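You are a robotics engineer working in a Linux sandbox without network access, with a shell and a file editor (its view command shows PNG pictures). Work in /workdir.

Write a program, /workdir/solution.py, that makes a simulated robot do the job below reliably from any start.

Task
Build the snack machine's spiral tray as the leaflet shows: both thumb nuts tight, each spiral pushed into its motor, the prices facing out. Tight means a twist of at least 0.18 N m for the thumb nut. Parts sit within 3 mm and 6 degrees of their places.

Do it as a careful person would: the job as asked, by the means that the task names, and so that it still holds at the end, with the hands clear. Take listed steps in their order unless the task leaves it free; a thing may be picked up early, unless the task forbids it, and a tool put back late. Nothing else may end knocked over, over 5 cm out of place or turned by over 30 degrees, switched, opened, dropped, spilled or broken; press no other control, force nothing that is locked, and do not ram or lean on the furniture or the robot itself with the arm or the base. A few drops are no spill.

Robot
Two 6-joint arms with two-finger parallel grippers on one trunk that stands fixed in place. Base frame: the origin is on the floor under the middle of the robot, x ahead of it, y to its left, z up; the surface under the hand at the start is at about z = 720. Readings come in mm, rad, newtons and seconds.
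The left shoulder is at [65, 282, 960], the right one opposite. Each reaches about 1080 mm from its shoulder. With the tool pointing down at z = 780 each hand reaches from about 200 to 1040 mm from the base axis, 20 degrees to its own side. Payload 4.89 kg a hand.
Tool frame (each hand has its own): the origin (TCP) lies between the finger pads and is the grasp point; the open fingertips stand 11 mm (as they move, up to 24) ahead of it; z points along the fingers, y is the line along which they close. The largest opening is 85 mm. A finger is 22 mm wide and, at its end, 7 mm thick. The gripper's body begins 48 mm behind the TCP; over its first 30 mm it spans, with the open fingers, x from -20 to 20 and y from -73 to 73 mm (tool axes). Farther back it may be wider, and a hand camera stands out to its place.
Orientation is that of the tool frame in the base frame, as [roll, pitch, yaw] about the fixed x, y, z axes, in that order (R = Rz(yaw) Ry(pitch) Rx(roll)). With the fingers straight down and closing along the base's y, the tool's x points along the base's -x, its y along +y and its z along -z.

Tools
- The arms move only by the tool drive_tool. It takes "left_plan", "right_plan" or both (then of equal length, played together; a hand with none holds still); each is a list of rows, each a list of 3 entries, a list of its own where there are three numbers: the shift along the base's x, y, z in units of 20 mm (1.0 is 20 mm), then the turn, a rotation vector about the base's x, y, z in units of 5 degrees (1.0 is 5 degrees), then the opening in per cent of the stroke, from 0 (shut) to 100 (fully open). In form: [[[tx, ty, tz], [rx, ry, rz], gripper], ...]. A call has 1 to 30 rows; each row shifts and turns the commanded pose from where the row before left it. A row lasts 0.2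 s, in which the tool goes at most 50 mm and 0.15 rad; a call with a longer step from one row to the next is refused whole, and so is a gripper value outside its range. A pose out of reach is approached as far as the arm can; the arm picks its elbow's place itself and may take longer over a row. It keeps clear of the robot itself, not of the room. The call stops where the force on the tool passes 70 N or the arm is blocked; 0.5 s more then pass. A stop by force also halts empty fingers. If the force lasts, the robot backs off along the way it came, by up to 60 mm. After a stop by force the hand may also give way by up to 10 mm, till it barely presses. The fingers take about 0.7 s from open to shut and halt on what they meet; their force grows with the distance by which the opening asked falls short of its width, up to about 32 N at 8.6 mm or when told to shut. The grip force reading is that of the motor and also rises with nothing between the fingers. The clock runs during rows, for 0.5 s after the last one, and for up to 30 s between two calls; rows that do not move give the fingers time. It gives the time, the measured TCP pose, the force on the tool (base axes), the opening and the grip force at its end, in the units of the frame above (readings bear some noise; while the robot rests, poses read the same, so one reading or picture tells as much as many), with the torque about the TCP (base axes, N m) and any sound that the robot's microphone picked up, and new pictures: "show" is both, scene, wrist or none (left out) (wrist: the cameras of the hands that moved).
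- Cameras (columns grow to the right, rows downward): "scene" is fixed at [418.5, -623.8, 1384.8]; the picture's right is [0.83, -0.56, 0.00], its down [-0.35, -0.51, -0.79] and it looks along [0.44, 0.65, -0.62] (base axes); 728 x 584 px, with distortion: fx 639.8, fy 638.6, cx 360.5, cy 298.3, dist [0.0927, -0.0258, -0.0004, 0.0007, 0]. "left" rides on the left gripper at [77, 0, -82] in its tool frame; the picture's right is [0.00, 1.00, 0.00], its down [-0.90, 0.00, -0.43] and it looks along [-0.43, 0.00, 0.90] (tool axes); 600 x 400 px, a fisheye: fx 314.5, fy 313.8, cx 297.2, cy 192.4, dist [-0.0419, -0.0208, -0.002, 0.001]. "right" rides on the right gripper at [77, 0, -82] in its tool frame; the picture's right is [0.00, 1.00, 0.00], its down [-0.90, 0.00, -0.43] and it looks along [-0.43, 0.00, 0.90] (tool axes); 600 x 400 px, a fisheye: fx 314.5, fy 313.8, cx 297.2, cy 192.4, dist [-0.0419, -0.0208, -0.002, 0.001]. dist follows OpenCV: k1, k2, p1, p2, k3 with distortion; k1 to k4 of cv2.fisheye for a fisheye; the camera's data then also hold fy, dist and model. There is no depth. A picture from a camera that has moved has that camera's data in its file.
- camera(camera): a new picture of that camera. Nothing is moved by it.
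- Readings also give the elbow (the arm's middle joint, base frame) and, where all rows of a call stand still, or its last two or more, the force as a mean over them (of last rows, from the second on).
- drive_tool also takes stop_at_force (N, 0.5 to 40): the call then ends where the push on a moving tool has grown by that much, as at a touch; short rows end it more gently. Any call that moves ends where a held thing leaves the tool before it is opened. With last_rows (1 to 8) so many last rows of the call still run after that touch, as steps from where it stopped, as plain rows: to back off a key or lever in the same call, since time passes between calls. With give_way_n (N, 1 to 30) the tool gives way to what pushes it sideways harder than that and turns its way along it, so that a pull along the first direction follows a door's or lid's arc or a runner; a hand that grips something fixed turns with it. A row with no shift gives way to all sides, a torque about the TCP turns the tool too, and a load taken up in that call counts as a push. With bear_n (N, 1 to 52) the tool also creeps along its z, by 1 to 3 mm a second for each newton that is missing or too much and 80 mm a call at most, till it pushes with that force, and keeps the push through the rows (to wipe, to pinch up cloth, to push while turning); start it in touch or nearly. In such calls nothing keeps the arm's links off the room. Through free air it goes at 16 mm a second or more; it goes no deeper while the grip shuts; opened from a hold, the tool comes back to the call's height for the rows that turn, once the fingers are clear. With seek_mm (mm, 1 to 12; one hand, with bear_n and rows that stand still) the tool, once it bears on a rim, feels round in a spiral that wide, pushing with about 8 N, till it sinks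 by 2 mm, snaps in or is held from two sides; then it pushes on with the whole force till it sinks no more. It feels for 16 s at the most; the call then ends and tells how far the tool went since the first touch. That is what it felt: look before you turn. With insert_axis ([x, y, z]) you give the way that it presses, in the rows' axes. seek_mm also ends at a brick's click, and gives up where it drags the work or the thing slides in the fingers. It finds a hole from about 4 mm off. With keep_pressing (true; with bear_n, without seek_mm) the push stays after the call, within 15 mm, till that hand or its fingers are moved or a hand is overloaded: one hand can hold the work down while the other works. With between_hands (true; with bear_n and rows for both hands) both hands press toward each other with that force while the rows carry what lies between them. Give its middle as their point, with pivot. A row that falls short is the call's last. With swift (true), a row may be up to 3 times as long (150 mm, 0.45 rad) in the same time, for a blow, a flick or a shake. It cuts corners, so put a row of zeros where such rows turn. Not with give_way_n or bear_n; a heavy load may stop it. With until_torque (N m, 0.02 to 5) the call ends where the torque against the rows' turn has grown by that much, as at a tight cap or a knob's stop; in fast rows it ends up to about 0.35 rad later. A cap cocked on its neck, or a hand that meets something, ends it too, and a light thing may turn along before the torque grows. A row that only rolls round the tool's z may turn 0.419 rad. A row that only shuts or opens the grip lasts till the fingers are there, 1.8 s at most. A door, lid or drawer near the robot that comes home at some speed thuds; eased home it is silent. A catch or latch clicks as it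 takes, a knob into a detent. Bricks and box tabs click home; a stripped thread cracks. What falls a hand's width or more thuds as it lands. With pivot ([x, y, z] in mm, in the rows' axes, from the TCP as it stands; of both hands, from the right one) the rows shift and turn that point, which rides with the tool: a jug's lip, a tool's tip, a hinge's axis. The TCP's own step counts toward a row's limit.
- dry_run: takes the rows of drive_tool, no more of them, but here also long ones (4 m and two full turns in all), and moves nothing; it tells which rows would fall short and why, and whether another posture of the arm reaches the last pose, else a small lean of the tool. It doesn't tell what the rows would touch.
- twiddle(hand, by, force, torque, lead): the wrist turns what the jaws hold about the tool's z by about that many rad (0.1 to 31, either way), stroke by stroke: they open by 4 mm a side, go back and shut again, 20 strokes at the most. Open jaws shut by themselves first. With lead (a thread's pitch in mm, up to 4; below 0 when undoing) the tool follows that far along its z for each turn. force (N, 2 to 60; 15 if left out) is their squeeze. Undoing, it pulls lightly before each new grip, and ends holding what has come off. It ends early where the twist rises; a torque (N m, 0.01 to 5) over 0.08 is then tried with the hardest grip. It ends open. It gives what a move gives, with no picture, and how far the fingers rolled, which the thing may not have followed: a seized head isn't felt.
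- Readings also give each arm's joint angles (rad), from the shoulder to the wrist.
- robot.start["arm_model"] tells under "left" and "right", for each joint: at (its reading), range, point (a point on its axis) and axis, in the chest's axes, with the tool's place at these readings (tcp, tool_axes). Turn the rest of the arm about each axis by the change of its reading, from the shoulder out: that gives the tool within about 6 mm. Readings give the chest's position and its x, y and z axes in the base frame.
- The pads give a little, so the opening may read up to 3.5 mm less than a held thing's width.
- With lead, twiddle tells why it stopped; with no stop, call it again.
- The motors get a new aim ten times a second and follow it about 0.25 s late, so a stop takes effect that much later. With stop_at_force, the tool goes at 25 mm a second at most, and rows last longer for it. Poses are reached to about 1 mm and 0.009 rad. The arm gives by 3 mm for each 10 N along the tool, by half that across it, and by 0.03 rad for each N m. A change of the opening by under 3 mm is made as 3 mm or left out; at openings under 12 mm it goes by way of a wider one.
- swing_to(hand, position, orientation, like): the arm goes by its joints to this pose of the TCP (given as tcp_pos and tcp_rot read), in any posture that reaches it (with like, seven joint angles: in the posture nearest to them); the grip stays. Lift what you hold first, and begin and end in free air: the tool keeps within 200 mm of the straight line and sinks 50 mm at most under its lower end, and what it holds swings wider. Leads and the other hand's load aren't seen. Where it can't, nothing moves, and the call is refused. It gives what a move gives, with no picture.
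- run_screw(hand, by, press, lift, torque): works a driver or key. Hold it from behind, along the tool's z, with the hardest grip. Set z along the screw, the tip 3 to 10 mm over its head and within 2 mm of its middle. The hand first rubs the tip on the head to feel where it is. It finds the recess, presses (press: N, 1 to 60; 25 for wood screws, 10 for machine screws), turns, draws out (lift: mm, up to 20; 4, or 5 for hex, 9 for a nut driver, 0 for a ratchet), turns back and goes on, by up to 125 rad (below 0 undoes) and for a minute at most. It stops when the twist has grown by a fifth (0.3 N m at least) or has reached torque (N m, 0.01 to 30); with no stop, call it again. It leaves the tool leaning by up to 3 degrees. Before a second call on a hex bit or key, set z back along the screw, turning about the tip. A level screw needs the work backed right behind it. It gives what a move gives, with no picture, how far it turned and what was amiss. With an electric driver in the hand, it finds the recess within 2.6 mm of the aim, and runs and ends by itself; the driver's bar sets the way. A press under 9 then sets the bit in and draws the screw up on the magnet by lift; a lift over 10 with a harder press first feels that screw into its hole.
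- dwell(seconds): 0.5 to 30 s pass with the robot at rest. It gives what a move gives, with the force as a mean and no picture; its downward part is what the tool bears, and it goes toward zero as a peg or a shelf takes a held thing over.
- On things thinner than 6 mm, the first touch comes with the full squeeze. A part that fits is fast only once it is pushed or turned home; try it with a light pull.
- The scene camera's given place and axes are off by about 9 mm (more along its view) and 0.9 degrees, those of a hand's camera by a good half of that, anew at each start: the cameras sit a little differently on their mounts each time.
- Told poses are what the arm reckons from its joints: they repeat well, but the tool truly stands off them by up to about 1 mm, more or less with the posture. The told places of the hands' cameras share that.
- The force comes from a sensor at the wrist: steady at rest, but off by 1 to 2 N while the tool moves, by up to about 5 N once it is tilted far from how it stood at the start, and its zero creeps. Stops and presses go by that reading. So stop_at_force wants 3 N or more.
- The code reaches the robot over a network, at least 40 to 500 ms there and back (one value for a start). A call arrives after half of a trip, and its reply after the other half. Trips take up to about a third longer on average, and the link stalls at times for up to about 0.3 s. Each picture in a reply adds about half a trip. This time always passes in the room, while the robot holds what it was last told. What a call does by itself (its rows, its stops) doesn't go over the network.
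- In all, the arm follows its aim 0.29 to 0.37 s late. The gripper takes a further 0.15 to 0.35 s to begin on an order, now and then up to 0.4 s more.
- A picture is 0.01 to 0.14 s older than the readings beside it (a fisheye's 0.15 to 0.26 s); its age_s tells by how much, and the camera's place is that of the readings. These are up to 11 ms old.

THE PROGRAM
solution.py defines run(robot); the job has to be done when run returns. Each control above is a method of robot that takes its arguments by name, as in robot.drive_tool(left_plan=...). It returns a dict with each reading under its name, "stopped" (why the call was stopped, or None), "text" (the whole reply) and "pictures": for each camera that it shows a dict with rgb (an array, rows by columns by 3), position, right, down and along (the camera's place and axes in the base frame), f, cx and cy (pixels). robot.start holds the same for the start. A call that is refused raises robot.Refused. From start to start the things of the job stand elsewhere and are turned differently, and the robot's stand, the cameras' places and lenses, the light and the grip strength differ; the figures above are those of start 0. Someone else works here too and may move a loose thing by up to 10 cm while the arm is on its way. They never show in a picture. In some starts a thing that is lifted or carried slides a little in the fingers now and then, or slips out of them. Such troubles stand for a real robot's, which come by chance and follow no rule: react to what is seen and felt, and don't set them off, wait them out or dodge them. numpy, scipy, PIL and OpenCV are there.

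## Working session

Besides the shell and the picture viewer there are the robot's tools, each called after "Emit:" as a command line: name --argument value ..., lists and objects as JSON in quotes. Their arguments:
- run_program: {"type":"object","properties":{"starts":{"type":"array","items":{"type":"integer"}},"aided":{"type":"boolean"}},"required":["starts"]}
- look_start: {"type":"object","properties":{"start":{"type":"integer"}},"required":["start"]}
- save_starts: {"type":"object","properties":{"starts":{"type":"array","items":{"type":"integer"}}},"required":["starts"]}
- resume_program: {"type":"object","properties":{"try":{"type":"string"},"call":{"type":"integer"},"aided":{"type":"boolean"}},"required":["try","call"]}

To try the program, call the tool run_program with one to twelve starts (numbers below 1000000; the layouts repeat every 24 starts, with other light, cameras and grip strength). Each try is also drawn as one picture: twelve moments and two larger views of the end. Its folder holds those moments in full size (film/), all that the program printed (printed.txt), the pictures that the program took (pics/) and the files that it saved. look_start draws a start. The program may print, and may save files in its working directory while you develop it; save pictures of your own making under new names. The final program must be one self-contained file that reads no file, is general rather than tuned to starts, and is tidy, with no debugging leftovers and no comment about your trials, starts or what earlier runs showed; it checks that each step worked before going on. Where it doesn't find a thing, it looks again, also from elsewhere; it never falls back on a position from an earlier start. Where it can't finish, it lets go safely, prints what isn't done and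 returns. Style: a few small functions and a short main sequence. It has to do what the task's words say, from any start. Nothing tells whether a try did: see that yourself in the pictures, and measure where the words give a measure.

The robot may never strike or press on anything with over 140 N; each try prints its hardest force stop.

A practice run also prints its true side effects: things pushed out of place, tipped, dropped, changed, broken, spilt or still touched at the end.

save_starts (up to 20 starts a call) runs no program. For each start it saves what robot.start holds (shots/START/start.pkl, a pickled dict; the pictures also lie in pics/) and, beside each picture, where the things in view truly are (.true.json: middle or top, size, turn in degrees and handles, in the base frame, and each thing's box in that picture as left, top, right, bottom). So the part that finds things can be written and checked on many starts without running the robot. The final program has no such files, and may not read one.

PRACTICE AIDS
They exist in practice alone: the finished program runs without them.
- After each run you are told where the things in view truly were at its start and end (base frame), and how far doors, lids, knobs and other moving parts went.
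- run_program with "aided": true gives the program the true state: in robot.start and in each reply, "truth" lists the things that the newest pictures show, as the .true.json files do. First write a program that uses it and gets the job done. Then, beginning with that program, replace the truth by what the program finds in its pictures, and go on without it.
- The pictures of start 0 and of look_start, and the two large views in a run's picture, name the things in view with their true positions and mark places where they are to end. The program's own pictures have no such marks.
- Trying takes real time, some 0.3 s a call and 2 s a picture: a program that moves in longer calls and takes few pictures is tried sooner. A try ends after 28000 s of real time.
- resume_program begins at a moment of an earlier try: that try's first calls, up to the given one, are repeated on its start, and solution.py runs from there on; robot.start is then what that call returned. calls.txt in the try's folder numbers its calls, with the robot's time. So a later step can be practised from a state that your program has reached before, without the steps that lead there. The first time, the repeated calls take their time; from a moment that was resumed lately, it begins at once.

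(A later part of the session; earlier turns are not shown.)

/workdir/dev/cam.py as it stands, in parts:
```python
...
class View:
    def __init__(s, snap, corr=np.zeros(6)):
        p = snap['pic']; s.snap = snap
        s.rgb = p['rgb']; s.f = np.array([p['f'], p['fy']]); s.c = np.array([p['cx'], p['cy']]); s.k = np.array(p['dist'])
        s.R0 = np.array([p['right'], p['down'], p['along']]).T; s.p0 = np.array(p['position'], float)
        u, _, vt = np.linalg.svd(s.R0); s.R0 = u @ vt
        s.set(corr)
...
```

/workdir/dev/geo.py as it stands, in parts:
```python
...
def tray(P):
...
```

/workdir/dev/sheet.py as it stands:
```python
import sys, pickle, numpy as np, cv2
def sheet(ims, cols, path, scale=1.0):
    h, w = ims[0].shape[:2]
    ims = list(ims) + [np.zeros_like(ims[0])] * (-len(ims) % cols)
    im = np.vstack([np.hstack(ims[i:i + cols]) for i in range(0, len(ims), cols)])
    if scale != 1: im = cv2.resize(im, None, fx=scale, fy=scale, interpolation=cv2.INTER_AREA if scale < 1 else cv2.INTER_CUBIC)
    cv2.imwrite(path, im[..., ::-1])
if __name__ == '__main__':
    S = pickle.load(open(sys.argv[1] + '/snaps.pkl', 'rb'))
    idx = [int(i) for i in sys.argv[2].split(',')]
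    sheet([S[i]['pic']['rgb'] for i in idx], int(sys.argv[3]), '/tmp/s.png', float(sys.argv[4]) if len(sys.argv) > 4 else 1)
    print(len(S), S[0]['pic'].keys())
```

View /tmp/s.png

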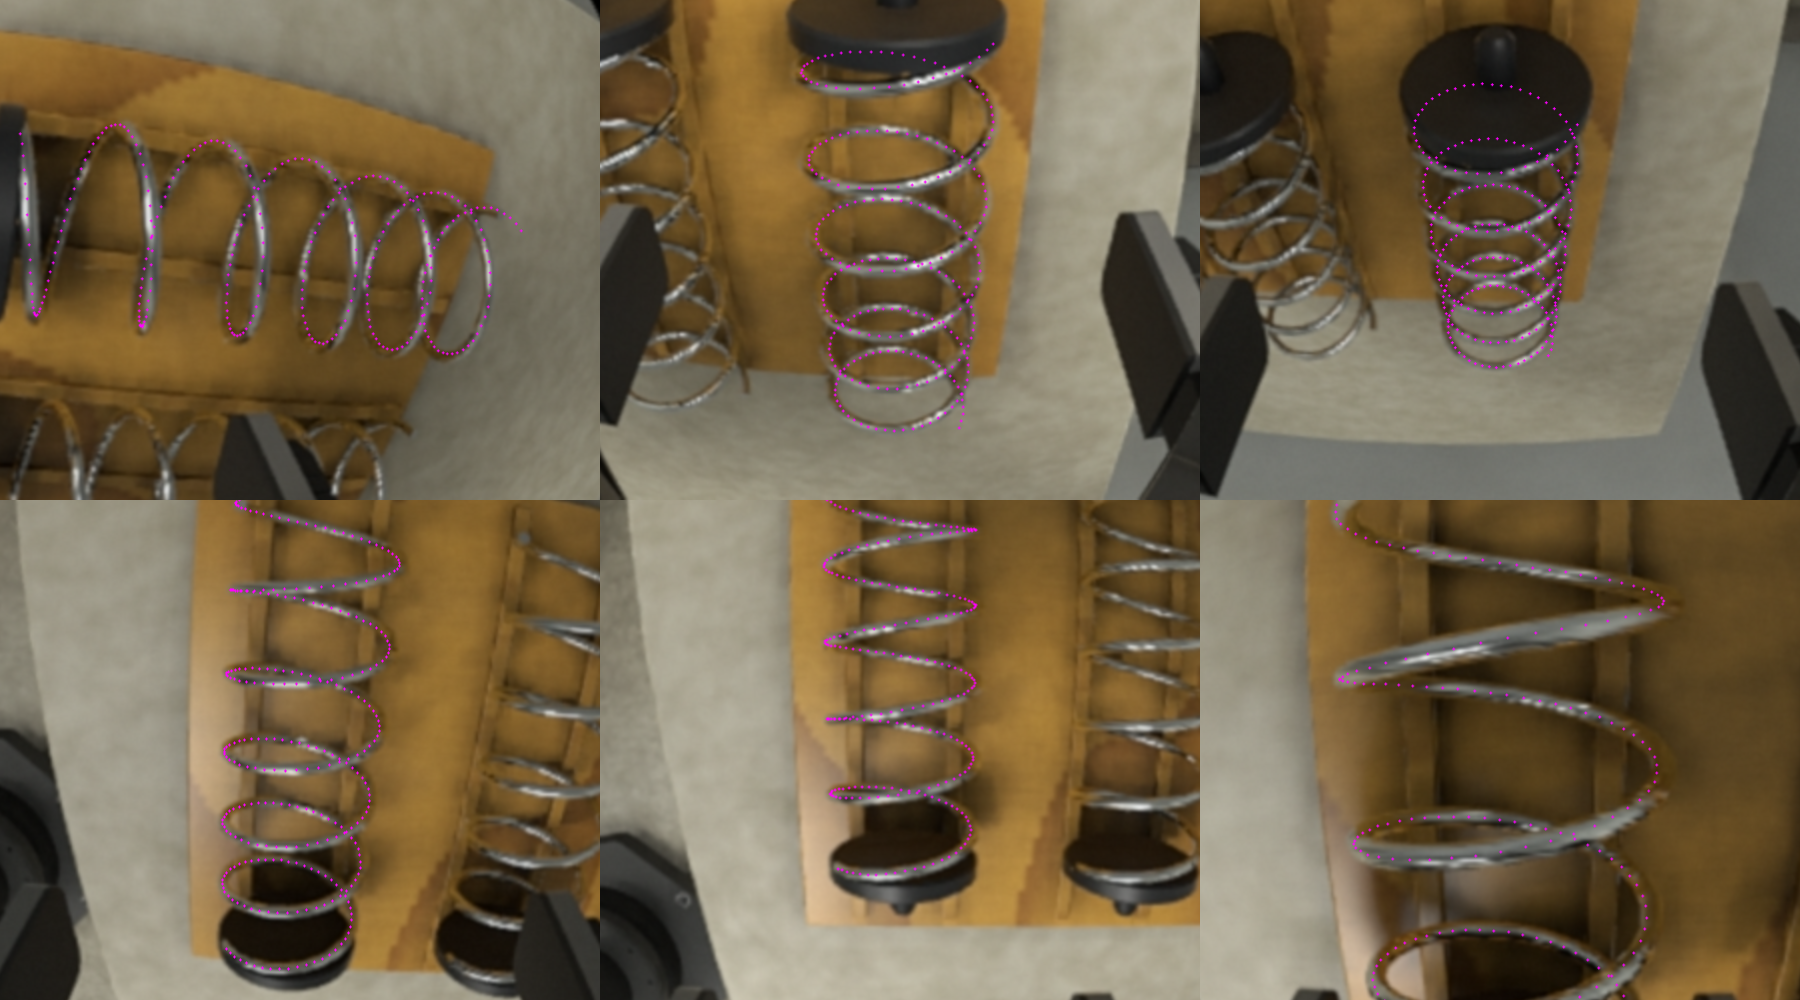

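```bash
cd /workdir
cat > dev/p1_shapes.py <<'E'
"""Builds the snack machine's spiral tray with two arms and their hand cameras.

Lengths are in mm and poses are 4 x 4 matrices in the base frame. The tray's own frame has
its origin under the tray's middle, x toward the motors and y toward the blue lane. A part's
frame lies in its middle and has the tray's axes once the part is fitted.
"""
from dataclasses import dataclass, field
from itertools import product

import cv2
import numpy as np
from numpy.linalg import inv, norm
from scipy.optimize import least_squares
from scipy.spatial.transform import Rotation

# ---------------------------------------------------------------- geometry

TABLE = 720.0
X, Y, Z = AXES = np.eye(3)


def pose(at=(0, 0, 0), yaw=0.0, pitch=0.0, roll=0.0):
    """A pose from a place and three angles in degrees."""
    matrix = np.eye(4)
    matrix[:3, :3] = Rotation.from_euler('xyz', [roll, pitch, yaw], degrees=True).as_matrix()
    matrix[:3, 3] = at
    return matrix


def apply(frame, points):
    return np.asarray(points) @ frame[:3, :3].T + frame[:3, 3]


def nudged(frame, step, axes=AXES):
    """The frame shifted by step[:3] and turned about its origin by step[3:] (rad)."""
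    out = frame.copy()
    out[:3, 3] += axes @ step[:3]
    out[:3, :3] = Rotation.from_rotvec(axes @ step[3:]).as_matrix() @ frame[:3, :3]
    return out


def offset(start, end):
    """The step for which nudged(start, step) is end."""
    turn = Rotation.from_matrix(end[:3, :3] @ start[:3, :3].T).as_rotvec()
    return np.r_[end[:3, 3] - start[:3, 3], turn]


def raised(frame, height):
    return pose((0, 0, height)) @ frame


def unit(vectors):
    return vectors / (norm(vectors, axis=-1, keepdims=True) + 1e-9)


def box(x, y, z):
    """An axis-aligned box from its three ranges, as its low and high corner."""
    return np.sort(np.array([x, y, z], float)).T


def block(size, at=(0, 0, 0)):
    return np.array(at, float) + np.outer([-0.5, 0.5], size)


def corners(boxes):
    return np.array([corner for b in boxes for corner in product(*b.T)])


def skin(boxes, spacing=4.0):
    """Points spread over the faces of the boxes."""
    found = []
    for low, high in boxes:
        lines = [np.linspace(a, b, int((b - a) / spacing) + 2) for a, b in zip(low, high)]
        grid = np.stack(np.meshgrid(*lines), -1).reshape(-1, 3)
        found.append(grid[((grid == low) | (grid == high)).any(1)])
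    return np.vstack(found)


def distance(points, boxes):
    """How far the nearest of the points is from the boxes."""
    outside = np.maximum(boxes[:, :1] - points, points - boxes[:, 1:]).clip(0)
    return np.sqrt((outside ** 2).sum(-1).min(initial=np.inf))


def shaded(eye, points, boxes):
    """Which of the points the boxes hide from the eye."""
    rays = points - eye + 1e-6
    cuts = (boxes[:, :, None] - eye) / rays
    enter, leave = cuts.min(1).max(-1), cuts.max(1).min(-1)
    return ((enter < leave) & (leave > 0) & (enter < 1 - 2 / norm(rays, axis=1))).any(0)


# ---------------------------------------------------------------- what the things look like

def edge(points, tangents, face, side=None, sign=0, shift=0.0):
    """Edge samples: place, direction, the normals of the two faces that meet there, whether
    the face on the left is the lighter (1) or darker (-1) side, and a sideways shift."""
    vectors = [points, unit(tangents), face, face if side is None else side]
    columns = [np.broadcast_to(v, points.shape) for v in vectors]
    return np.column_stack(columns + [np.full(len(points), v) for v in (sign, shift)])


def line(start, end, face, side=None, sign=0, spacing=4.0):
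    start, end = np.array(start, float), np.array(end, float)
    count = max(1, int(norm(end - start) / spacing) - 1)
    share = np.arange(1, count + 1)[:, None] / (count + 1)
    return edge(start + share * (end - start), end - start, face, side, sign)


def oblong(middle, along, across, sign=0):
    """The outline of a rectangle with these sides that faces along x across."""
    ring = [middle + (a * along + b * across) / 2 for a, b in ((-1, -1), (1, -1), (1, 1), (-1, 1))]
    face = unit(np.cross(along, across))
    return np.vstack([line(ring[i - 1], ring[i], face, sign=sign) for i in range(4)])


def circle(middle, face, radius, sign=0, rim=False, count=16):
    """A circle on a face; a rim also shows from the side."""
    angle = np.linspace(0, 2 * np.pi, count, endpoint=False)[:, None]
    out = np.cos(angle) * Y + np.sin(angle) * np.cross(face, Y)
    return edge(middle + radius * out, np.cross(face, out), face, out if rim else None, sign)


def cuboid(size, spacing=4.0):
    half = np.diag(size) / 2
    return np.vstack([line(a * half[i - 1] + b * half[i - 2] - half[i],
                           a * half[i - 1] + b * half[i - 2] + half[i],
                           a * AXES[i - 1], b * AXES[i - 2], spacing=spacing)
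                      for i, a, b in product(range(3), (-1, 1), (-1, 1))])


def coil():
    """Both borders of the outer half of the spiral's wire."""
    x = np.arange(-70, 64, 1.3)
    angle = 2 * np.pi * x / 24.3
    out = np.column_stack([0 * x, np.cos(angle), np.sin(angle)])
    points = 23 * out + np.outer(x, X)
    return np.vstack([edge(points, np.gradient(points, axis=0), out, shift=s) for s in (-1.3, 1.3)])


def patch(middle, along, across, count=4):
    """Colour samples over a rectangle: place and normal."""
    share = np.linspace(-0.5, 0.5, count)
    face = unit(np.cross(along, across))
    return np.array([np.r_[middle + a * along + b * across, face] for a, b in product(share, share)])


def sides(size, faces):
    """Colour samples over those faces of a cuboid that are given by their normals."""
    return np.vstack([patch(face * size / 2, 0.7 * np.roll(face, 1) * size,
                            0.7 * np.roll(abs(face), 2) * size) for face in faces])


def dots(samples):
    return samples[:, [0, 1, 2, 6, 7, 8]]


UPRIGHT, ON_BACK, ON_SIDE = pose(), pose(pitch=90), pose(roll=90)
FLIPS = [pose(), pose(yaw=180), pose(roll=180), pose(pitch=180)]


@dataclass(eq=False)
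class Kind:
    name: str
    size: np.ndarray
    edges: np.ndarray
    paint: list                                           # (colour, samples) pairs
    rests: list                                           # the ways it can lie
    looks: list = field(default_factory=lambda: FLIPS)    # turns that keep its outline
    twins: list = field(default_factory=lambda: [UPRIGHT])  # turns that fit just as well
    boxes: np.ndarray = None
    rack: float = 0.0                                     # height of its foot in its rack

    def __post_init__(self):
        self.boxes = np.array([block(self.size)] if self.boxes is None else self.boxes)
        self.skin = skin(self.boxes)


LANES = {'blue': 112.5, 'purple': 37.5, 'orange': -37.5, 'green': -112.5}
CLIPS, STUDS = (75, 0, -75), (75, -75)
FLOOR = 6.0


def tray_kind():
    edges, paint = [], [('slate', patch(np.array([-10, 0, FLOOR]), 100 * X, 270 * Y, 8))]
    boxes = [box((-116, 115), (-156, 156), (0, FLOOR))]

    def socket(x, y, top, length, width):
        middle = np.array([x, y, top])
        edges.append(oblong(middle, (length + 5.1) * X, (width + 5.1) * Y, 1))
        edges.append(oblong(middle, length * X, width * Y, -1))
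        boxes.append(block((length + 5.1, width + 5.1, top), (x, y, top / 2)))

    for colour, y in LANES.items():
        socket(95, y, 19, 29.2, 47.2)
        socket(-108, y, 16, 6.2, 53.2)
        label = np.array([-84.7, y, FLOOR])
        edges.append(oblong(label, 12 * X, 56 * Y))
        paint.append((colour, patch(label, 8 * X, 52 * Y)))
    for y, (closed, opened) in product(CLIPS, ((63.1, 48.6), (-87.1, -72.6))):
        boxes.append(box((closed, opened), (y - 5.1, y + 5.1), (0, 23)))
        low, high = sorted((closed, opened))
        for side, sign in ((-5.1, 1), (-2.6, -1), (2.6, 1), (5.1, -1)):
            edges.append(line((low, y + side, 23), (high, y + side, 23), Z, sign=sign))
    for y in (-154.5, 154.5):
        boxes.append(block((231, 3, 28), (-0.5, y, 14)))
        edges += [line((-112, y - 1.5 * s, 28), (112, y - 1.5 * s, 28), Z, spacing=10) for s in (-1, 1)]
    for y in STUDS:
        boxes += [block((14, 14, 62), (95, y, 31)), block((6, 6, 86), (95, y, 43))]
    return Kind('tray', np.array([231, 312, 0]), np.vstack(edges), paint, [UPRIGHT], [UPRIGHT],
                boxes=boxes)


def leaflet_kind():
    up = np.array([0.574, 0, 0.819])
    face, foot = np.cross(up, Y), 3 * Z
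    edges = [line(foot + 210 * Y, foot - 210 * Y, face, spacing=8)]
    edges += [line(foot + y * Y, foot + y * Y + 200 * up, face, spacing=10) for y in (-210, 210)]
    boxes = [block((18, 420, 20), foot + s * up + 8 * X) for s in range(8, 350, 20)]
    return Kind('leaflet', np.array([250, 420, 0]), np.vstack(edges),
                [('pale', patch(foot + 6 * up, 4 * up, 400 * Y, 8))], [UPRIGHT], FLIPS[:2], boxes=boxes)


def motor_kind():
    size, socket = np.array([28, 46, 56]), np.array([-14, 0, -2])
    edges = [cuboid(size - 0.6), circle(socket, -X, 11, -1), circle(socket, -X, 5.4, count=8),
             oblong(np.array([-14, 0, 19.2]), 8.5 * Z, 33 * Y, -1)]
    edges += [circle(np.array([14, y, z]), X, 4.3, -1, count=8) for y in (-14.5, 14.5) for z in (-1, 21.5)]
    paint = [('pale', np.vstack([sides(size, [Y, -Y, Z, -Z]), patch(-8 * Z + 14 * X, 12 * Y, 30 * Z)])),
             ('red', dots(circle(socket, -X, 8.2)))]
    return Kind('motor', size, np.vstack(edges), paint, [UPRIGHT, ON_BACK, ON_SIDE])


def bar_kind():
    size = np.array([30, 270, 12])
    holes = [circle(y * Y + 5.5 * face, face, 3.7) for y in STUDS for face in (Z, -Z)]
    return Kind('bar', size, np.vstack([cuboid(size - Z, 7)] + holes), [('steel', sides(size, [Z, -Z]))],
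                [UPRIGHT, ON_BACK], [UPRIGHT], FLIPS)


def nut_kind():
    edges = [circle(7.5 * Z, Z, 13.8, rim=True, count=32), circle(7.5 * Z, Z, 3.2, count=10),
             circle(-2.5 * Z, -Z, 13.8, rim=True, count=32)]
    paint = np.vstack([dots(circle(z * Z, np.sign(z) * Z, r)) for z, r in ((7.5, 6), (7.5, 11), (-2.5, 11))])
    return Kind('nut', np.array([28, 28, 15]), np.vstack(edges), [('black', paint)], [UPRIGHT],
                [UPRIGHT, FLIPS[2]])


def spiral_kind():
    hub = [circle(76 * X, X, 24, rim=True, count=40), circle(70 * X, -X, 24, rim=True, count=40)]
    paint = np.vstack([patch(76 * X, 30 * Y, 24 * Z), patch(70 * X, 24 * Z, 30 * Y),
                       patch(73 * X + 0 * Z, 3 * X, 40 * Y)])
    return Kind('spiral', np.array([152, 50, 50]), np.vstack([coil()] + hub), [('black', paint)], [UPRIGHT],
                [pose(roll=a) for a in range(0, 360, 60)], rack=6,
                boxes=[block((152, 50, 22)), block((152, 38, 38)), block((152, 22, 50))])


def divider_kind():
    size = np.array([144, 4, 52])
    return Kind('divider', size, cuboid(size, 6), [('steel', sides(size, [Y, -Y, Z, -Z]))],
                [UPRIGHT, ON_SIDE], [UPRIGHT], FLIPS, rack=8)


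def tag_kind(colour):
    size, label = np.array([5, 52, 32]), np.array([-2.5, 0, 5])
    paint = [(colour, sides(size, [X, Y, -Y, Z, -Z])), ('pale', patch(label, 12 * Z, 40 * Y))]
    return Kind(colour + ' tag', size, np.vstack([cuboid(size), oblong(label, 18 * Z, 44 * Y, 1)]), paint,
                [UPRIGHT, ON_BACK], rack=8)


TRAY, LEAFLET, MOTOR, BAR = tray_kind(), leaflet_kind(), motor_kind(), bar_kind()
NUT, SPIRAL, DIVIDER = nut_kind(), spiral_kind(), divider_kind()
TAGS = {colour: tag_kind(colour) for colour in LANES}


@dataclass(eq=False)
class Thing:
    kind: Kind
    pose: np.ndarray


def fingertip(gap):
    """How far the fingertips stand ahead of the TCP."""
    return np.sqrt(57 ** 2 - (gap / 2 - 6.3) ** 2) - 33


def hand_boxes(gap):
    """The gripper with its camera, in the tool frame. The two pads come first."""
    tip, half = fingertip(gap), gap / 2
    finger = [(11, (half, half + 7), (tip - 37, tip)), (11, (half + 7, half + 13), (tip - 45, tip - 7)),
              (14, (half, half + 33), (tip - 65, tip - 42)), (19, (10, 75), (-100, tip - 65))]
    return np.array([box((-x, x), side * np.array(y), z) for x, y, z in finger for side in (1, -1)] + [
        box((-20, 20), (-30, 30), (-100, -48)), box((-56, 40), (-40, 40), (-200, -86)),
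        box((40, 100), (-20, 20), (-120, -80))])

E
cat > dev/p2_vision.py <<'E'

# ---------------------------------------------------------------- seeing

# Log of red over green, of blue over green and of green, against the table top: middle, spread.
COLOURS = {'pale': ((0, 0.05, 0.1), (0.1, 0.12, 0.6)), 'steel': ((-0.06, 0.15, 0), (0.08, 0.1, 0.8)),
           'slate': ((-0.18, 0.27, -0.3), (0.08, 0.1, 0.5)), 'black': ((-0.05, 0.15, -1.3), (0.4, 0.4, 0.4)),
           'wood': ((0.3, -0.7, -0.3), (0.12, 0.3, 0.6)), 'red': ((0.8, 0.1, -0.8), (0.4, 0.2, 0.6)),
           'blue': ((-0.6, 0.6, -0.4), (0.35, 0.25, 0.6)), 'purple': ((0.5, 0.55, -0.8), (0.25, 0.2, 0.6)),
           'orange': ((0.5, -0.6, -0.2), (0.15, 0.4, 0.6)), 'green': ((-0.8, -0.1, -0.1), (0.4, 0.2, 0.6))}


def likeness(shades, colour):
    middle, spread = np.float32(COLOURS[colour])
    return np.exp(-0.5 * (((shades - middle) / spread) ** 2).sum(-1))


def sample(image, pixels):
    pixels = np.float32(pixels)
    return cv2.remap(image, pixels[..., 0], pixels[..., 1], cv2.INTER_CUBIC, borderMode=cv2.BORDER_REPLICATE)


class Shot:
    """A picture of a hand camera. The mount is the camera's true pose in its told frame."""

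    def __init__(self, picture, tool, gap, mount):
        self.told = pose(picture['position'])
        self.told[:3, :3] = Rotation.from_matrix(np.array([picture[k] for k in ('right', 'down', 'along')]).T).as_matrix()
        self.camera, self.tool, self.fingers = self.told @ mount, tool, hand_boxes(gap)[:9] + [[-1], [1]]
        self.focal, self.centre = np.array([picture['f'], picture['fy']]), np.array([picture['cx'], picture['cy']])
        self.lens = np.r_[picture['dist'][::-1], 1]
        self.rgb = cv2.GaussianBlur(np.float32(picture['rgb']), (0, 0), 0.6)
        red, green, blue = np.log(self.rgb + 10).transpose(2, 0, 1)
        shades = np.dstack([red - green, blue - green, green])
        top = (blue - red > -0.5) & (blue - green < -0.03) & (abs(red - green) < 0.25) & (green > 4.4)
        self.shades = shades - np.median(shades[top] if top.any() else shades[200], axis=0)

    def project(self, points):
        local = (points - self.camera[:3, 3]) @ self.camera[:3, :3]
        radius = norm(local[..., :2], axis=-1, keepdims=True) + 1e-9
        angle = np.arctan2(radius, local[..., 2:]).clip(0, 1.3)
        return local[..., :2] / radius * angle * np.polyval(self.lens, angle ** 2) * self.focal + self.centre

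    def sees(self, points, things=()):
        """Which points are in the picture and hidden neither by the fingers nor by the things."""
        eye, pixels = self.camera[:3, 3], self.project(points)
        seen = ((pixels > 3) & (pixels < np.array(self.rgb.shape[1::-1]) - 4)).all(1)
        seen &= norm((pixels - self.centre) / self.focal, axis=1) < 0.93
        for frame, boxes in [(self.tool, self.fingers)] + [(t.pose, t.kind.boxes) for t in things]:
            back = inv(frame)
            seen[seen] = ~shaded(apply(back, eye), apply(back, points[seen]), boxes)
        return seen

    def facing(self, points, normals):
        return (unit(self.camera[:3, 3] - points) * normals).sum(1) > 0.15


def edge_marks(shot, thing, others, slack):
    """Searches the picture across each visible edge sample of the thing.

    Returns how the samples move in the picture as the thing does, the offsets searched, the
    strength of an edge at each offset, and the pixels per mm.
    """
    samples, turn = thing.kind.edges, thing.pose[:3, :3].T
    points = apply(thing.pose, samples[:, :3])
    shown = shot.facing(points, samples[:, 6:9] @ turn) | shot.facing(points, samples[:, 9:12] @ turn)
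    shown[shown] = shot.sees(points[shown], others)
    if not shown.any():
        return None
    samples, points = samples[shown], points[shown]
    pixels = shot.project(points)
    flow = np.stack([shot.project(points + 0.1 * axis) - pixels for axis in AXES], 2) * 10
    along = unit(np.einsum('nij,nj->ni', flow, samples[:, 3:6] @ turn))
    left = along[:, ::-1] * [1, -1]
    scale = shot.focal[0] / norm(points - shot.camera[:3, 3], axis=1)
    pixels += left * (samples[:, 13] * scale)[:, None]
    reach = np.ceil(2 * slack * scale.mean() + 3)
    steps = np.arange(-reach, reach + 0.1, 0.5)
    rows = pixels[:, None] + steps[:, None] * left[:, None]
    profile = sum(sample(shot.rgb, rows + k * along[:, None]) for k in (-1.5, 0, 1.5)) / 3
    slope = (profile[:, 2:] - profile[:, :-2]) / (profile[:, 1:-1].mean(2, keepdims=True) + 60)
    rise = norm(slope, axis=2) * (slope.sum(2) * samples[:, 12:13] >= 0)
    before, here, after = rise[:, :-2], rise[:, 1:-1], rise[:, 2:]
    strength = ((here > before) & (here >= after)) * here ** 2 / (here ** 2 + 0.03 ** 2)
    places = steps[2:-2] + (0.25 * (after - before) / (2 * here - before - after + 1e-9)).clip(-0.25, 0.25)
    push = np.einsum('ni,nij->nj', left, flow)
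    return np.hstack([push, np.cross(points - thing.pose[:3, 3], push)]), places, strength, scale[:, None]


def fit(shots, thing, spread, others=(), slack=3.0, axes=AXES):
    """Lays the thing's edges on the pictures, starting up to slack mm off.

    The spread says how freely it may shift (mm) and turn (rad) along and about the axes.
    Returns the fitted thing and the share of its edges that the pictures bear out.
    """
    step, firmness, share = np.zeros(6), np.array(spread, float) ** -2, 0.0
    for width in slack * np.array([1, 0.5, 0.2, 0]):
        here = Thing(thing.kind, nudged(thing.pose, step, axes))
        marks = [m for shot in shots if (m := edge_marks(shot, here, others, width)) is not None]
        if sum(len(m[0]) for m in marks) < 12:
            return thing, 0.0
        move = np.zeros(6)
        for _ in range(4):
            matrix, vector, found = np.diag(firmness), -firmness * step, []
            for motion, places, strength, scale in marks:
                motion = motion @ np.kron(np.eye(2), axes)
                miss = (places - (motion @ move)[:, None]) / np.hypot(width * scale, 0.8)
                weight = strength * np.exp(-0.5 * miss ** 2)
                mass = weight.sum(1) + 0.2
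                matrix += motion.T * (weight.sum(1) / mass) @ motion
                vector += motion.T @ ((weight * places).sum(1) / mass)
                found.append(weight.max(1))
            move = np.linalg.solve(matrix, vector)
        step, share = step + move, np.concatenate(found).mean()
    return Thing(thing.kind, nudged(thing.pose, step, axes)), share


def paint_match(shots, thing, others=()):
    """How well the pictures show the thing's colours, from 0 to 1."""
    scores, weights = [], []
    for colour, samples in thing.kind.paint:
        points, normals = apply(thing.pose, samples[:, :3]), samples[:, 3:] @ thing.pose[:3, :3].T
        shown = [(shot, points[shot.facing(points, normals) & shot.sees(points, others)]) for shot in shots]
        shades = [sample(shot.shades, shot.project(seen)[None])[0] for shot, seen in shown if len(seen)]
        if shades:
            scores.append(likeness(np.vstack(shades), colour).mean())
            weights.append(min(sum(map(len, shades)), 16))
    return np.exp(np.average(np.log(np.add(scores, 0.02)), weights=weights)) if scores else 0.0

E
cat > dev/tv.py <<'E'
import sys, glob, pickle, json, time
sys.path.insert(0, 'dev')
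exec(open('dev/p1_shapes.py').read() + open('dev/p2_vision.py').read())
from sheet import sheet
np.set_printoptions(precision=2, suppress=True, linewidth=170)
RUNS = {0: 'runs/006_start0', **{int(d.split('start')[1]): d for d in glob.glob('runs/007*')}}
def mk(s, mount=np.eye(4)):
    T = np.eye(4); T[:3, :3], T[:3, 3] = s['R'], s['p']
    sh = Shot(s['pic'], T, s['gap'], mount); sh.side, sh.name, sh.raw, sh.snap = s['side'], s['name'], s['pic']['rgb'], s
    return sh
def load(run): return pickle.load(open(run + '/snaps.pkl', 'rb'))
KN = {'spiral tray': TRAY, 'spiral motor': MOTOR, 'clamp bar': BAR, 'wire spiral': SPIRAL, 'lane divider': DIVIDER, **{c + ' price tag': k for c, k in TAGS.items()}}
def truths(snaps):
    out = []
    for s in snaps:
        for t in s['truth'] or []:
            if t['name'] not in KN: continue
            k = KN[t['name']]; T = pose(t['centre'], t['yaw'] + 90)
            if k is TRAY: T = pose([*t['centre'][:2], 720], t['yaw'] + 90) 
            if k is SPIRAL: T = T @ pose((-7.5, 0, 0))
            if not any(o.kind is k and norm(o.pose[:3, 3] - T[:3, 3]) < 8 for o in out): out.append(Thing(k, T))
    return out
def yawof(T): return np.degrees(np.arctan2(T[1, 0], T[0, 0]))
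def show(t): return '%s %s yaw %.1f up %s' % (t.kind.name, t.pose[:3, 3], yawof(t.pose), t.pose[2, :3])
def draw(shot, things, k=1.5, others=()):
    im = cv2.resize(shot.raw, None, fx=k, fy=k, interpolation=cv2.INTER_CUBIC)
    for t in things:
        e, turn = t.kind.edges, t.pose[:3, :3].T; P = apply(t.pose, e[:, :3])
        ok = (shot.facing(P, e[:, 6:9] @ turn) | shot.facing(P, e[:, 9:12] @ turn)) & shot.sees(P, [o for o in things + list(others) if o is not t])
        for q in (shot.project(P[ok]) + .5) * k - .5: cv2.circle(im, tuple(np.round(q * 16).astype(int)), 12, (255, 0, 255), -1, cv2.LINE_AA, 4)
    return im
E
cat > /tmp/f.py <<'E'
exec(open('dev/tv.py').read())
S=load(RUNS[4]); TT=truths(S); tray=[t for t in TT if t.kind is TRAY][0]; print(show(tray))
ims=[]
for s in S:
    if s['name']=='tray':
        sh=mk(s); t0=time.time(); t,q=fit([sh],tray,[10,10,10,.02,.02,.05],slack=8); t,q=fit([sh],t,[10,10,10,.02,.02,.05],slack=2)
        print(s['side'],show(t),round(q,2),round(paint_match([sh],t),2),round(time.time()-t0,2)); ims.append(draw(sh,[t],1.5))
sheet(ims[::2],2,'/tmp/s.png')
E
python /tmp/f.py
```

```text
tray [767. 126. 720.] yaw 1.0 up [0. 0. 1.]
left tray [764.85 125.02 708.56] yaw 1.6 up [0. 0. 1.] 0.8 0.63 0.07
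left tray [766.01 123.65 708.32] yaw 1.5 up [ 0. -0.  1.] 0.78 0.52 0.06
left tray [766.2  126.47 709.35] yaw 1.6 up [0.01 0.01 1.  ] 0.78 0.5 0.05
left tray [767.37 124.31 708.51] yaw 1.5 up [ 0.   -0.01  1.  ] 0.78 0.55 0.06
right tray [763.09 129.81 721.8 ] yaw 1.7 up [0.04 0.   1.  ] 0.69 0.49 0.07
right tray [761.99 121.48 726.41] yaw 1.7 up [ 0.   -0.01  1.  ] 0.75 0.54 0.07
right tray [769.6  130.   727.53] yaw 1.8 up [0.01 0.01 1.  ] 0.82 0.5 0.04
right tray [768.24 126.96 719.77] yaw 1.7 up [0.08 0.   1.  ] 0.58 0.43 0.04
```

View /tmp/s.png

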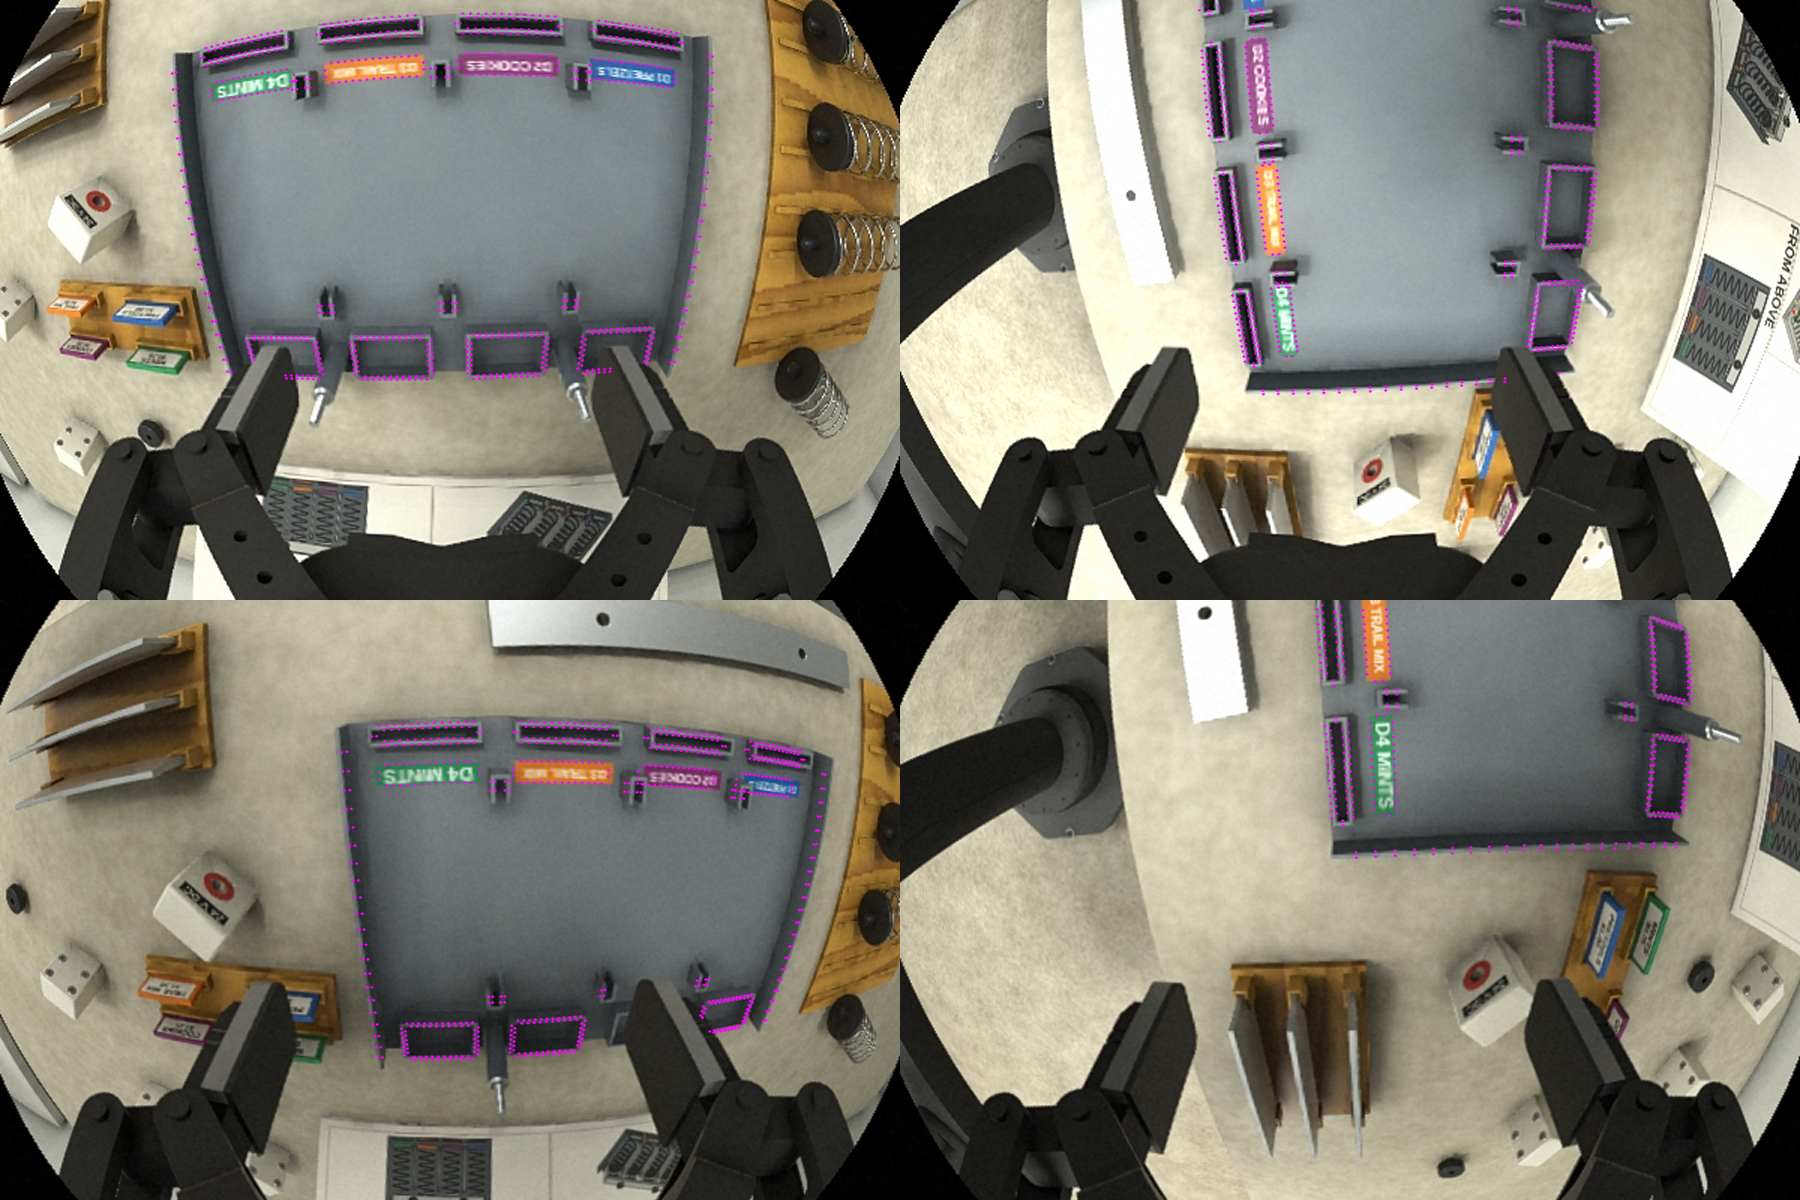

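```bash
cd /workdir; python - <<'E'
s=open('dev/p1_shapes.py').read()
s=s.replace("""    rack: float = 0.0                                     # height of its foot in its rack
""","""    rack: float = 0.0                                     # height of its foot in its rack
    sketch: tuple = None                                  # level and edges to search by, if not its top
""")
s=s.replace("""                boxes=boxes)


def leaflet""","""                boxes=boxes, sketch=(FLOOR, np.vstack(edges)))


def leaflet""")
s=s.replace("""[UPRIGHT], FLIPS[:2], boxes=boxes)""","""[UPRIGHT], [UPRIGHT],
                boxes=boxes, sketch=(3, edges[0]))""")
s=s.replace("""    return Kind('spiral',""","""    wires = np.vstack([line((x, -20, 0), (x, 20, 0), Z, spacing=8) for x in range(-70, 66, 4)])
    return Kind('spiral',""")
s=s.replace("""block((152, 22, 50))])""","""block((152, 22, 50))], sketch=(0, wires))""")
s=s.replace("""    def __post_init__(self):
        self.boxes = np.array([block(self.size)] if self.boxes is None else self.boxes)
        self.skin = skin(self.boxes)
""","""    def __post_init__(self):
        self.boxes = np.array([block(self.size)] if self.boxes is None else self.boxes)
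        self.skin = skin(self.boxes)

    def half_height(self, frame):
        return abs(frame[2, :3]) @ self.size / 2
""")
open('dev/p1_shapes.py','w').write(s)
E
cat >> dev/p2_vision.py <<'E'

CELL = 1.5
WORK_AREA = box((490, 1160), (-620, 800), (0, 0))


class Overview:
    """The shots redrawn as plans of an area, each plan for things at one height."""

    def __init__(self, shots, area=WORK_AREA):
        self.shots, self.plans = shots, {}
        self.grid = np.stack(np.meshgrid(*[np.arange(*span, CELL) for span in area.T[:2]], [TABLE]), -1)[:, :, 0]

    def plan(self, height):
        """Edges (as complex numbers, with their direction doubled) and shades at that height."""
        if height not in self.plans:
            points, size = self.grid + height * Z, self.grid.shape[1::-1]
            layers, coarse = [], points[::4, ::4]
            for shot in self.shots:
                rays = shot.camera[:3, 3] - coarse
                seen = shot.sees(coarse.reshape(-1, 3)).reshape(coarse.shape[:2])
                weight = cv2.resize(np.float32(seen * (200 * rays[..., 2] / (rays ** 2).sum(2)) ** 2), size)
                pixels = cv2.resize(np.float32(shot.project(points[::2, ::2])), None, fx=2, fy=2)
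                pixels = cv2.warpAffine(pixels, np.array([[1, 0, -0.5], [0, 1, -0.5]]), size)
                tone = np.log(sample(shot.rgb, pixels).clip(0) + 60)
                slope = cv2.Sobel(tone, -1, 1, 0, scale=0.125) + 1j * cv2.Sobel(tone, -1, 0, 1, scale=0.125)
                edges = (slope ** 2).sum(2)
                layers.append((weight, edges / (abs(edges) + 0.03 ** 2), sample(shot.shades, pixels)))
            total = sum(layer[0] for layer in layers) + 0.02
            self.plans[height] = [(weight / total, edges, shades) for weight, edges, shades in layers]
        return self.plans[height]

    def colour(self, height, colour):
        return sum(weight * likeness(shades, colour) for weight, _, shades in self.plan(height))

    def proposals(self, kind, rest, count):
        """The likeliest poses for things of a kind that lie in that way."""
        level, edges = kind.sketch or (kind.half_height(rest), kind.edges)
        middle = kind.half_height(rest) + kind.rack
        height, turn = round(middle + level), rest[:3, :3].T
        places, tangents = edges[:, :3] @ turn, edges[:, 3:6] @ turn
        keep = (abs(places[:, 2] - level) < 2.1) & (abs(tangents[:, 2]) < 0.1)
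        field = sum(weight * edges for weight, edges, _ in self.plan(height))
        terms = [(field.real, places[keep], tangents[keep], np.real), (field.imag, places[keep], tangents[keep], np.imag)]
        for colour, samples in kind.paint:
            up = samples[(samples[:, 3:] @ turn)[:, 2] > 0.5, :3] @ turn
            terms += [(self.colour(height, colour), up, None, None)] * bool(len(up))
        radius = int(norm(kind.size[:2] if kind.sketch else kind.size) / 2 / CELL) + 2
        best, yaws = np.full(field.shape, -9.0), np.zeros(field.shape)
        for yaw in np.arange(0, 360 if kind.sketch else 180, min(9, 300 / radius)):
            spin, score = np.exp(1j * np.radians(yaw)), 0
            for image, points, along, part in terms:
                spots = (points[:, 0] + 1j * points[:, 1]) * spin / CELL + radius * (1 + 1j)
                values = 1 if along is None else part(-((along[:, 0] + 1j * along[:, 1]) * spin) ** 2)
                kernel = np.zeros((2 * radius + 1,) * 2, np.float32)
                np.add.at(kernel, (np.rint(spots.imag).astype(int), np.rint(spots.real).astype(int)), values / len(points))
                score = score + cv2.filter2D(np.float32(image), -1, kernel, borderType=cv2.BORDER_CONSTANT)
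            yaws[score > best], best = yaw, np.maximum(best, score)
        found = []
        for _ in range(count):
            cell = np.unravel_index(best.argmax(), best.shape)
            found.append(pose(self.grid[cell] + middle * Z, yaws[cell]) @ rest)
            local = apply(inv(found[-1]), self.grid + middle * Z)
            best[(abs(local) < 0.4 * kind.size + 6).all(2)] = -9
        return found


LYING = (8, 8, 4, 0.003, 0.003, 0.15)


def identify(shots, kind, guess, others=(), slack=4.0):
    """Fits a thing near the guess, every way round. Returns the best and its score."""
    spread = (8, 8, 4, 0.1, 0.1, 0.15) if kind is SPIRAL else LYING
    fits = [fit(shots, Thing(kind, guess @ look), spread, others, slack) for look in kind.looks]
    return max(((thing, share * paint_match(shots, thing, others) ** 0.5) for thing, share in fits), key=lambda f: f[1])


def calibrate(shots, tray):
    """The camera's mount from several shots of the tray, and the tray's pose."""
    points, guess = TRAY.edges[::5, :3], np.zeros(9)

    def split(values):
        return nudged(UPRIGHT, values[:6] * [1, 1, 1, 0.005, 0.005, 0.005]), nudged(
            tray.pose, np.r_[values[6:8], TABLE - tray.pose[2, 3], 0, 0, 0.005 * values[8]])

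    def misses(values):
        mount, frame = split(values)
        for shot in shots:
            shot.camera = shot.told @ mount
        return np.concatenate([(shot.project(apply(frame, seen)) - pixels).ravel()
                               for shot, seen, pixels in sights] + [0.1 * values[:6]])

    for slack, lean in ((9, 0.001), (4, 0.002), (2, 0.01)):
        sights = []
        for shot in shots:
            seen, share = fit([shot], Thing(TRAY, split(guess)[1]), (10, 10, 10, lean, lean, 0.03), slack=slack)
            shown = points[shot.sees(apply(seen.pose, points))]
            sights.append((shot, shown, shot.project(apply(seen.pose, shown))))
        guess = least_squares(misses, guess, loss='cauchy').x
        residual = misses(guess)
    return *split(guess), np.median(abs(residual))

E
cat > dev/t_cal.py <<'E'
exec(open('dev/tv.py').read())
M={}
for n in sorted(RUNS):
    S=load(RUNS[n]); tray=[t for t in truths(S) if t.kind is TRAY][0]; out=[]
    for side in ('left','right'):
        shots=[mk(s) for s in S if s['side']==side and s['name']=='tray']
        t0=time.time(); guess=Overview(shots[:1]).proposals(TRAY,UPRIGHT,1)[0]
        mount,T,res=calibrate(shots,Thing(TRAY,guess)); M[n,side]=mount,T
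        print(n,side[0],'guess',offset(T,guess)[[0,1,5]]*[1,1,57],'vs truth',offset(tray.pose,T)[[0,1,5]]*[1,1,57],'mount',offset(UPRIGHT,mount)*[1,1,1,57,57,57],round(res,2),round(time.time()-t0,1))
pickle.dump(M,open('dev/mounts.pkl','wb'))
E
python dev/t_cal.py
```

```text
0 l guess [-1.82 -0.96  0.8 ] vs truth [-0.68  0.96  0.48] mount [ 4.66 -0.19  5.47  0.21 -0.23 -0.62] 0.14 20.5
0 r guess [-6.6   7.17  1.05] vs truth [-0.4   1.83  0.23] mount [-0.75  3.43  9.1   0.14 -0.76 -0.09] 0.09 20.1
1 l guess [-2.09  0.72  0.08] vs truth [-0.91 -0.72  0.21] mount [ 1.19  1.97 -3.41 -0.22 -0.23 -0.34] 0.09 19.5
1 r guess [-0.6   1.19  0.2 ] vs truth [-0.9   0.31  0.09] mount [ 0.25  0.2   3.65  0.12  0.1  -0.36] 0.1 21.5
2 l guess [ 1.25  1.45 -0.6 ] vs truth [-0.25  1.05  0.28] mount [-4.6  -0.5  -3.3  -0.25  0.59  0.05] 0.11 21.1
2 r guess [-0.83  5.43 -0.49] vs truth [-1.17  1.57  0.16] mount [-3.56  0.35  4.78  0.19 -0.07  0.05] 0.08 21.1
3 l guess [-7.7  -0.21  0.5 ] vs truth [-1.3   1.21  0.74] mount [ 2.01  6.19 -1.79 -0.81  0.25 -0.42] 0.09 23.2
3 r guess [ 0.73 -3.96  1.12] vs truth [-0.73  0.46  0.13] mount [  3.34   2.48 -10.86   0.02   0.36   0.15] 0.06 21.3
4 l guess [-1.64  3.01 -0.02] vs truth [-0.86 -0.51  1.3 ] mount [ 0.85  5.29 -9.87 -0.17  0.06 -0.8 ] 0.06 21.2
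4 r guess [-3.57  5.14  0.2 ] vs truth [-1.93  0.36  1.08] mount [-3.31 -0.79  7.79 -0.39  0.05 -0.37] 0.13 20.3
9 l guess [-3.61  0.8  -1.72] vs truth [ 0.11 -0.3   0.22] mount [-0.38  0.16 -4.19 -0.55  0.23 -0.66] 0.08 20.0
9 r guess [ 4.56  7.41 -1.76] vs truth [-0.56  0.59  0.27] mount [-6.04  0.09  3.02  0.17  0.19 -0.59] 0.1 19.8
10 l guess [ 2.41  2.37 -0.72] vs truth [-0.91 -1.87  0.59] mount [-3.89 -3.77  2.34  0.07  0.09 -0.09] 0.12 19.1
10 r guess [-6.92  6.07 -0.12] vs truth [-0.58 -1.07 -0.01] mount [-3.45  5.99  3.91  0.23 -0.29  0.19] 0.11 20.4
11 l guess [ 5.63 -3.12  0.16] vs truth [-1.13  1.12  0.42] mount [ 2.95 -3.53 -8.27 -0.24  0.27 -0.07] 0.11 21.4
11 r guess [-4.23  0.81  0.98] vs truth [-0.27  0.19 -0.4 ] mount [ 0.45  0.67  2.49 -0.37  0.12  0.65] 0.1 20.4
13 l guess [-3.6   4.97  0.77] vs truth [-0.4   0.53 -0.19] mount [-2.78  4.24 -1.93  0.09 -0.58  0.95] 0.11 21.2
13 r guess [-1.96 -1.57  0.18] vs truth [-0.54  1.07  0.39] mount [ 2.95  0.09 10.39  0.12 -0.03  0.18] 0.1 21.6
14 l guess [-2.21 -0.23 -0.55] vs truth [0.21 0.73 0.8 ] mount [ 0.89 -0.23  5.92  0.03 -0.06 -0.58] 0.1 22.2
14 r guess [-7.81  2.19  0.8 ] vs truth [ 1.31 -1.69 -0.55] mount [ 0.54  7.42  1.25  0.18 -0.32  0.07] 0.08 21.4
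16 l guess [-0.17 -4.68 -0.87] vs truth [0.17 0.18 0.25] mount [ 3.61 -1.57  6.28  0.23  0.09 -0.71] 0.08 22.0
16 r guess [-3.78  3.05 -0.02] vs truth [ 0.78 -1.55 -0.59] mount [-4.22  2.27 -0.8  -0.16 -0.07  0.37] 0.1 22.1
19 l guess [-7.41  2.33  0.82] vs truth [-0.59 -1.33 -0.62] mount [-0.21  6.44  0.81 -0.07 -0.75  0.37] 0.09 21.4
19 r guess [ 1.89 -3.54  0.22] vs truth [-0.89  0.04 -0.02] mount [ 3.34 -0.21  2.82  0.02  0.03 -0.4 ] 0.06 17.4
22 l guess [-5.34 -1.45  0.99] vs truth [-0.66 -1.05  0.55] mount [ 1.77  3.65  3.59 -0.    0.12  0.29] 0.11 16.5
22 r guess [3.73 3.71 0.86] vs truth [-2.23 -0.21  0.68] mount [-0.06 -2.    4.55  0.5   0.04  0.23] 0.06 15.9
```

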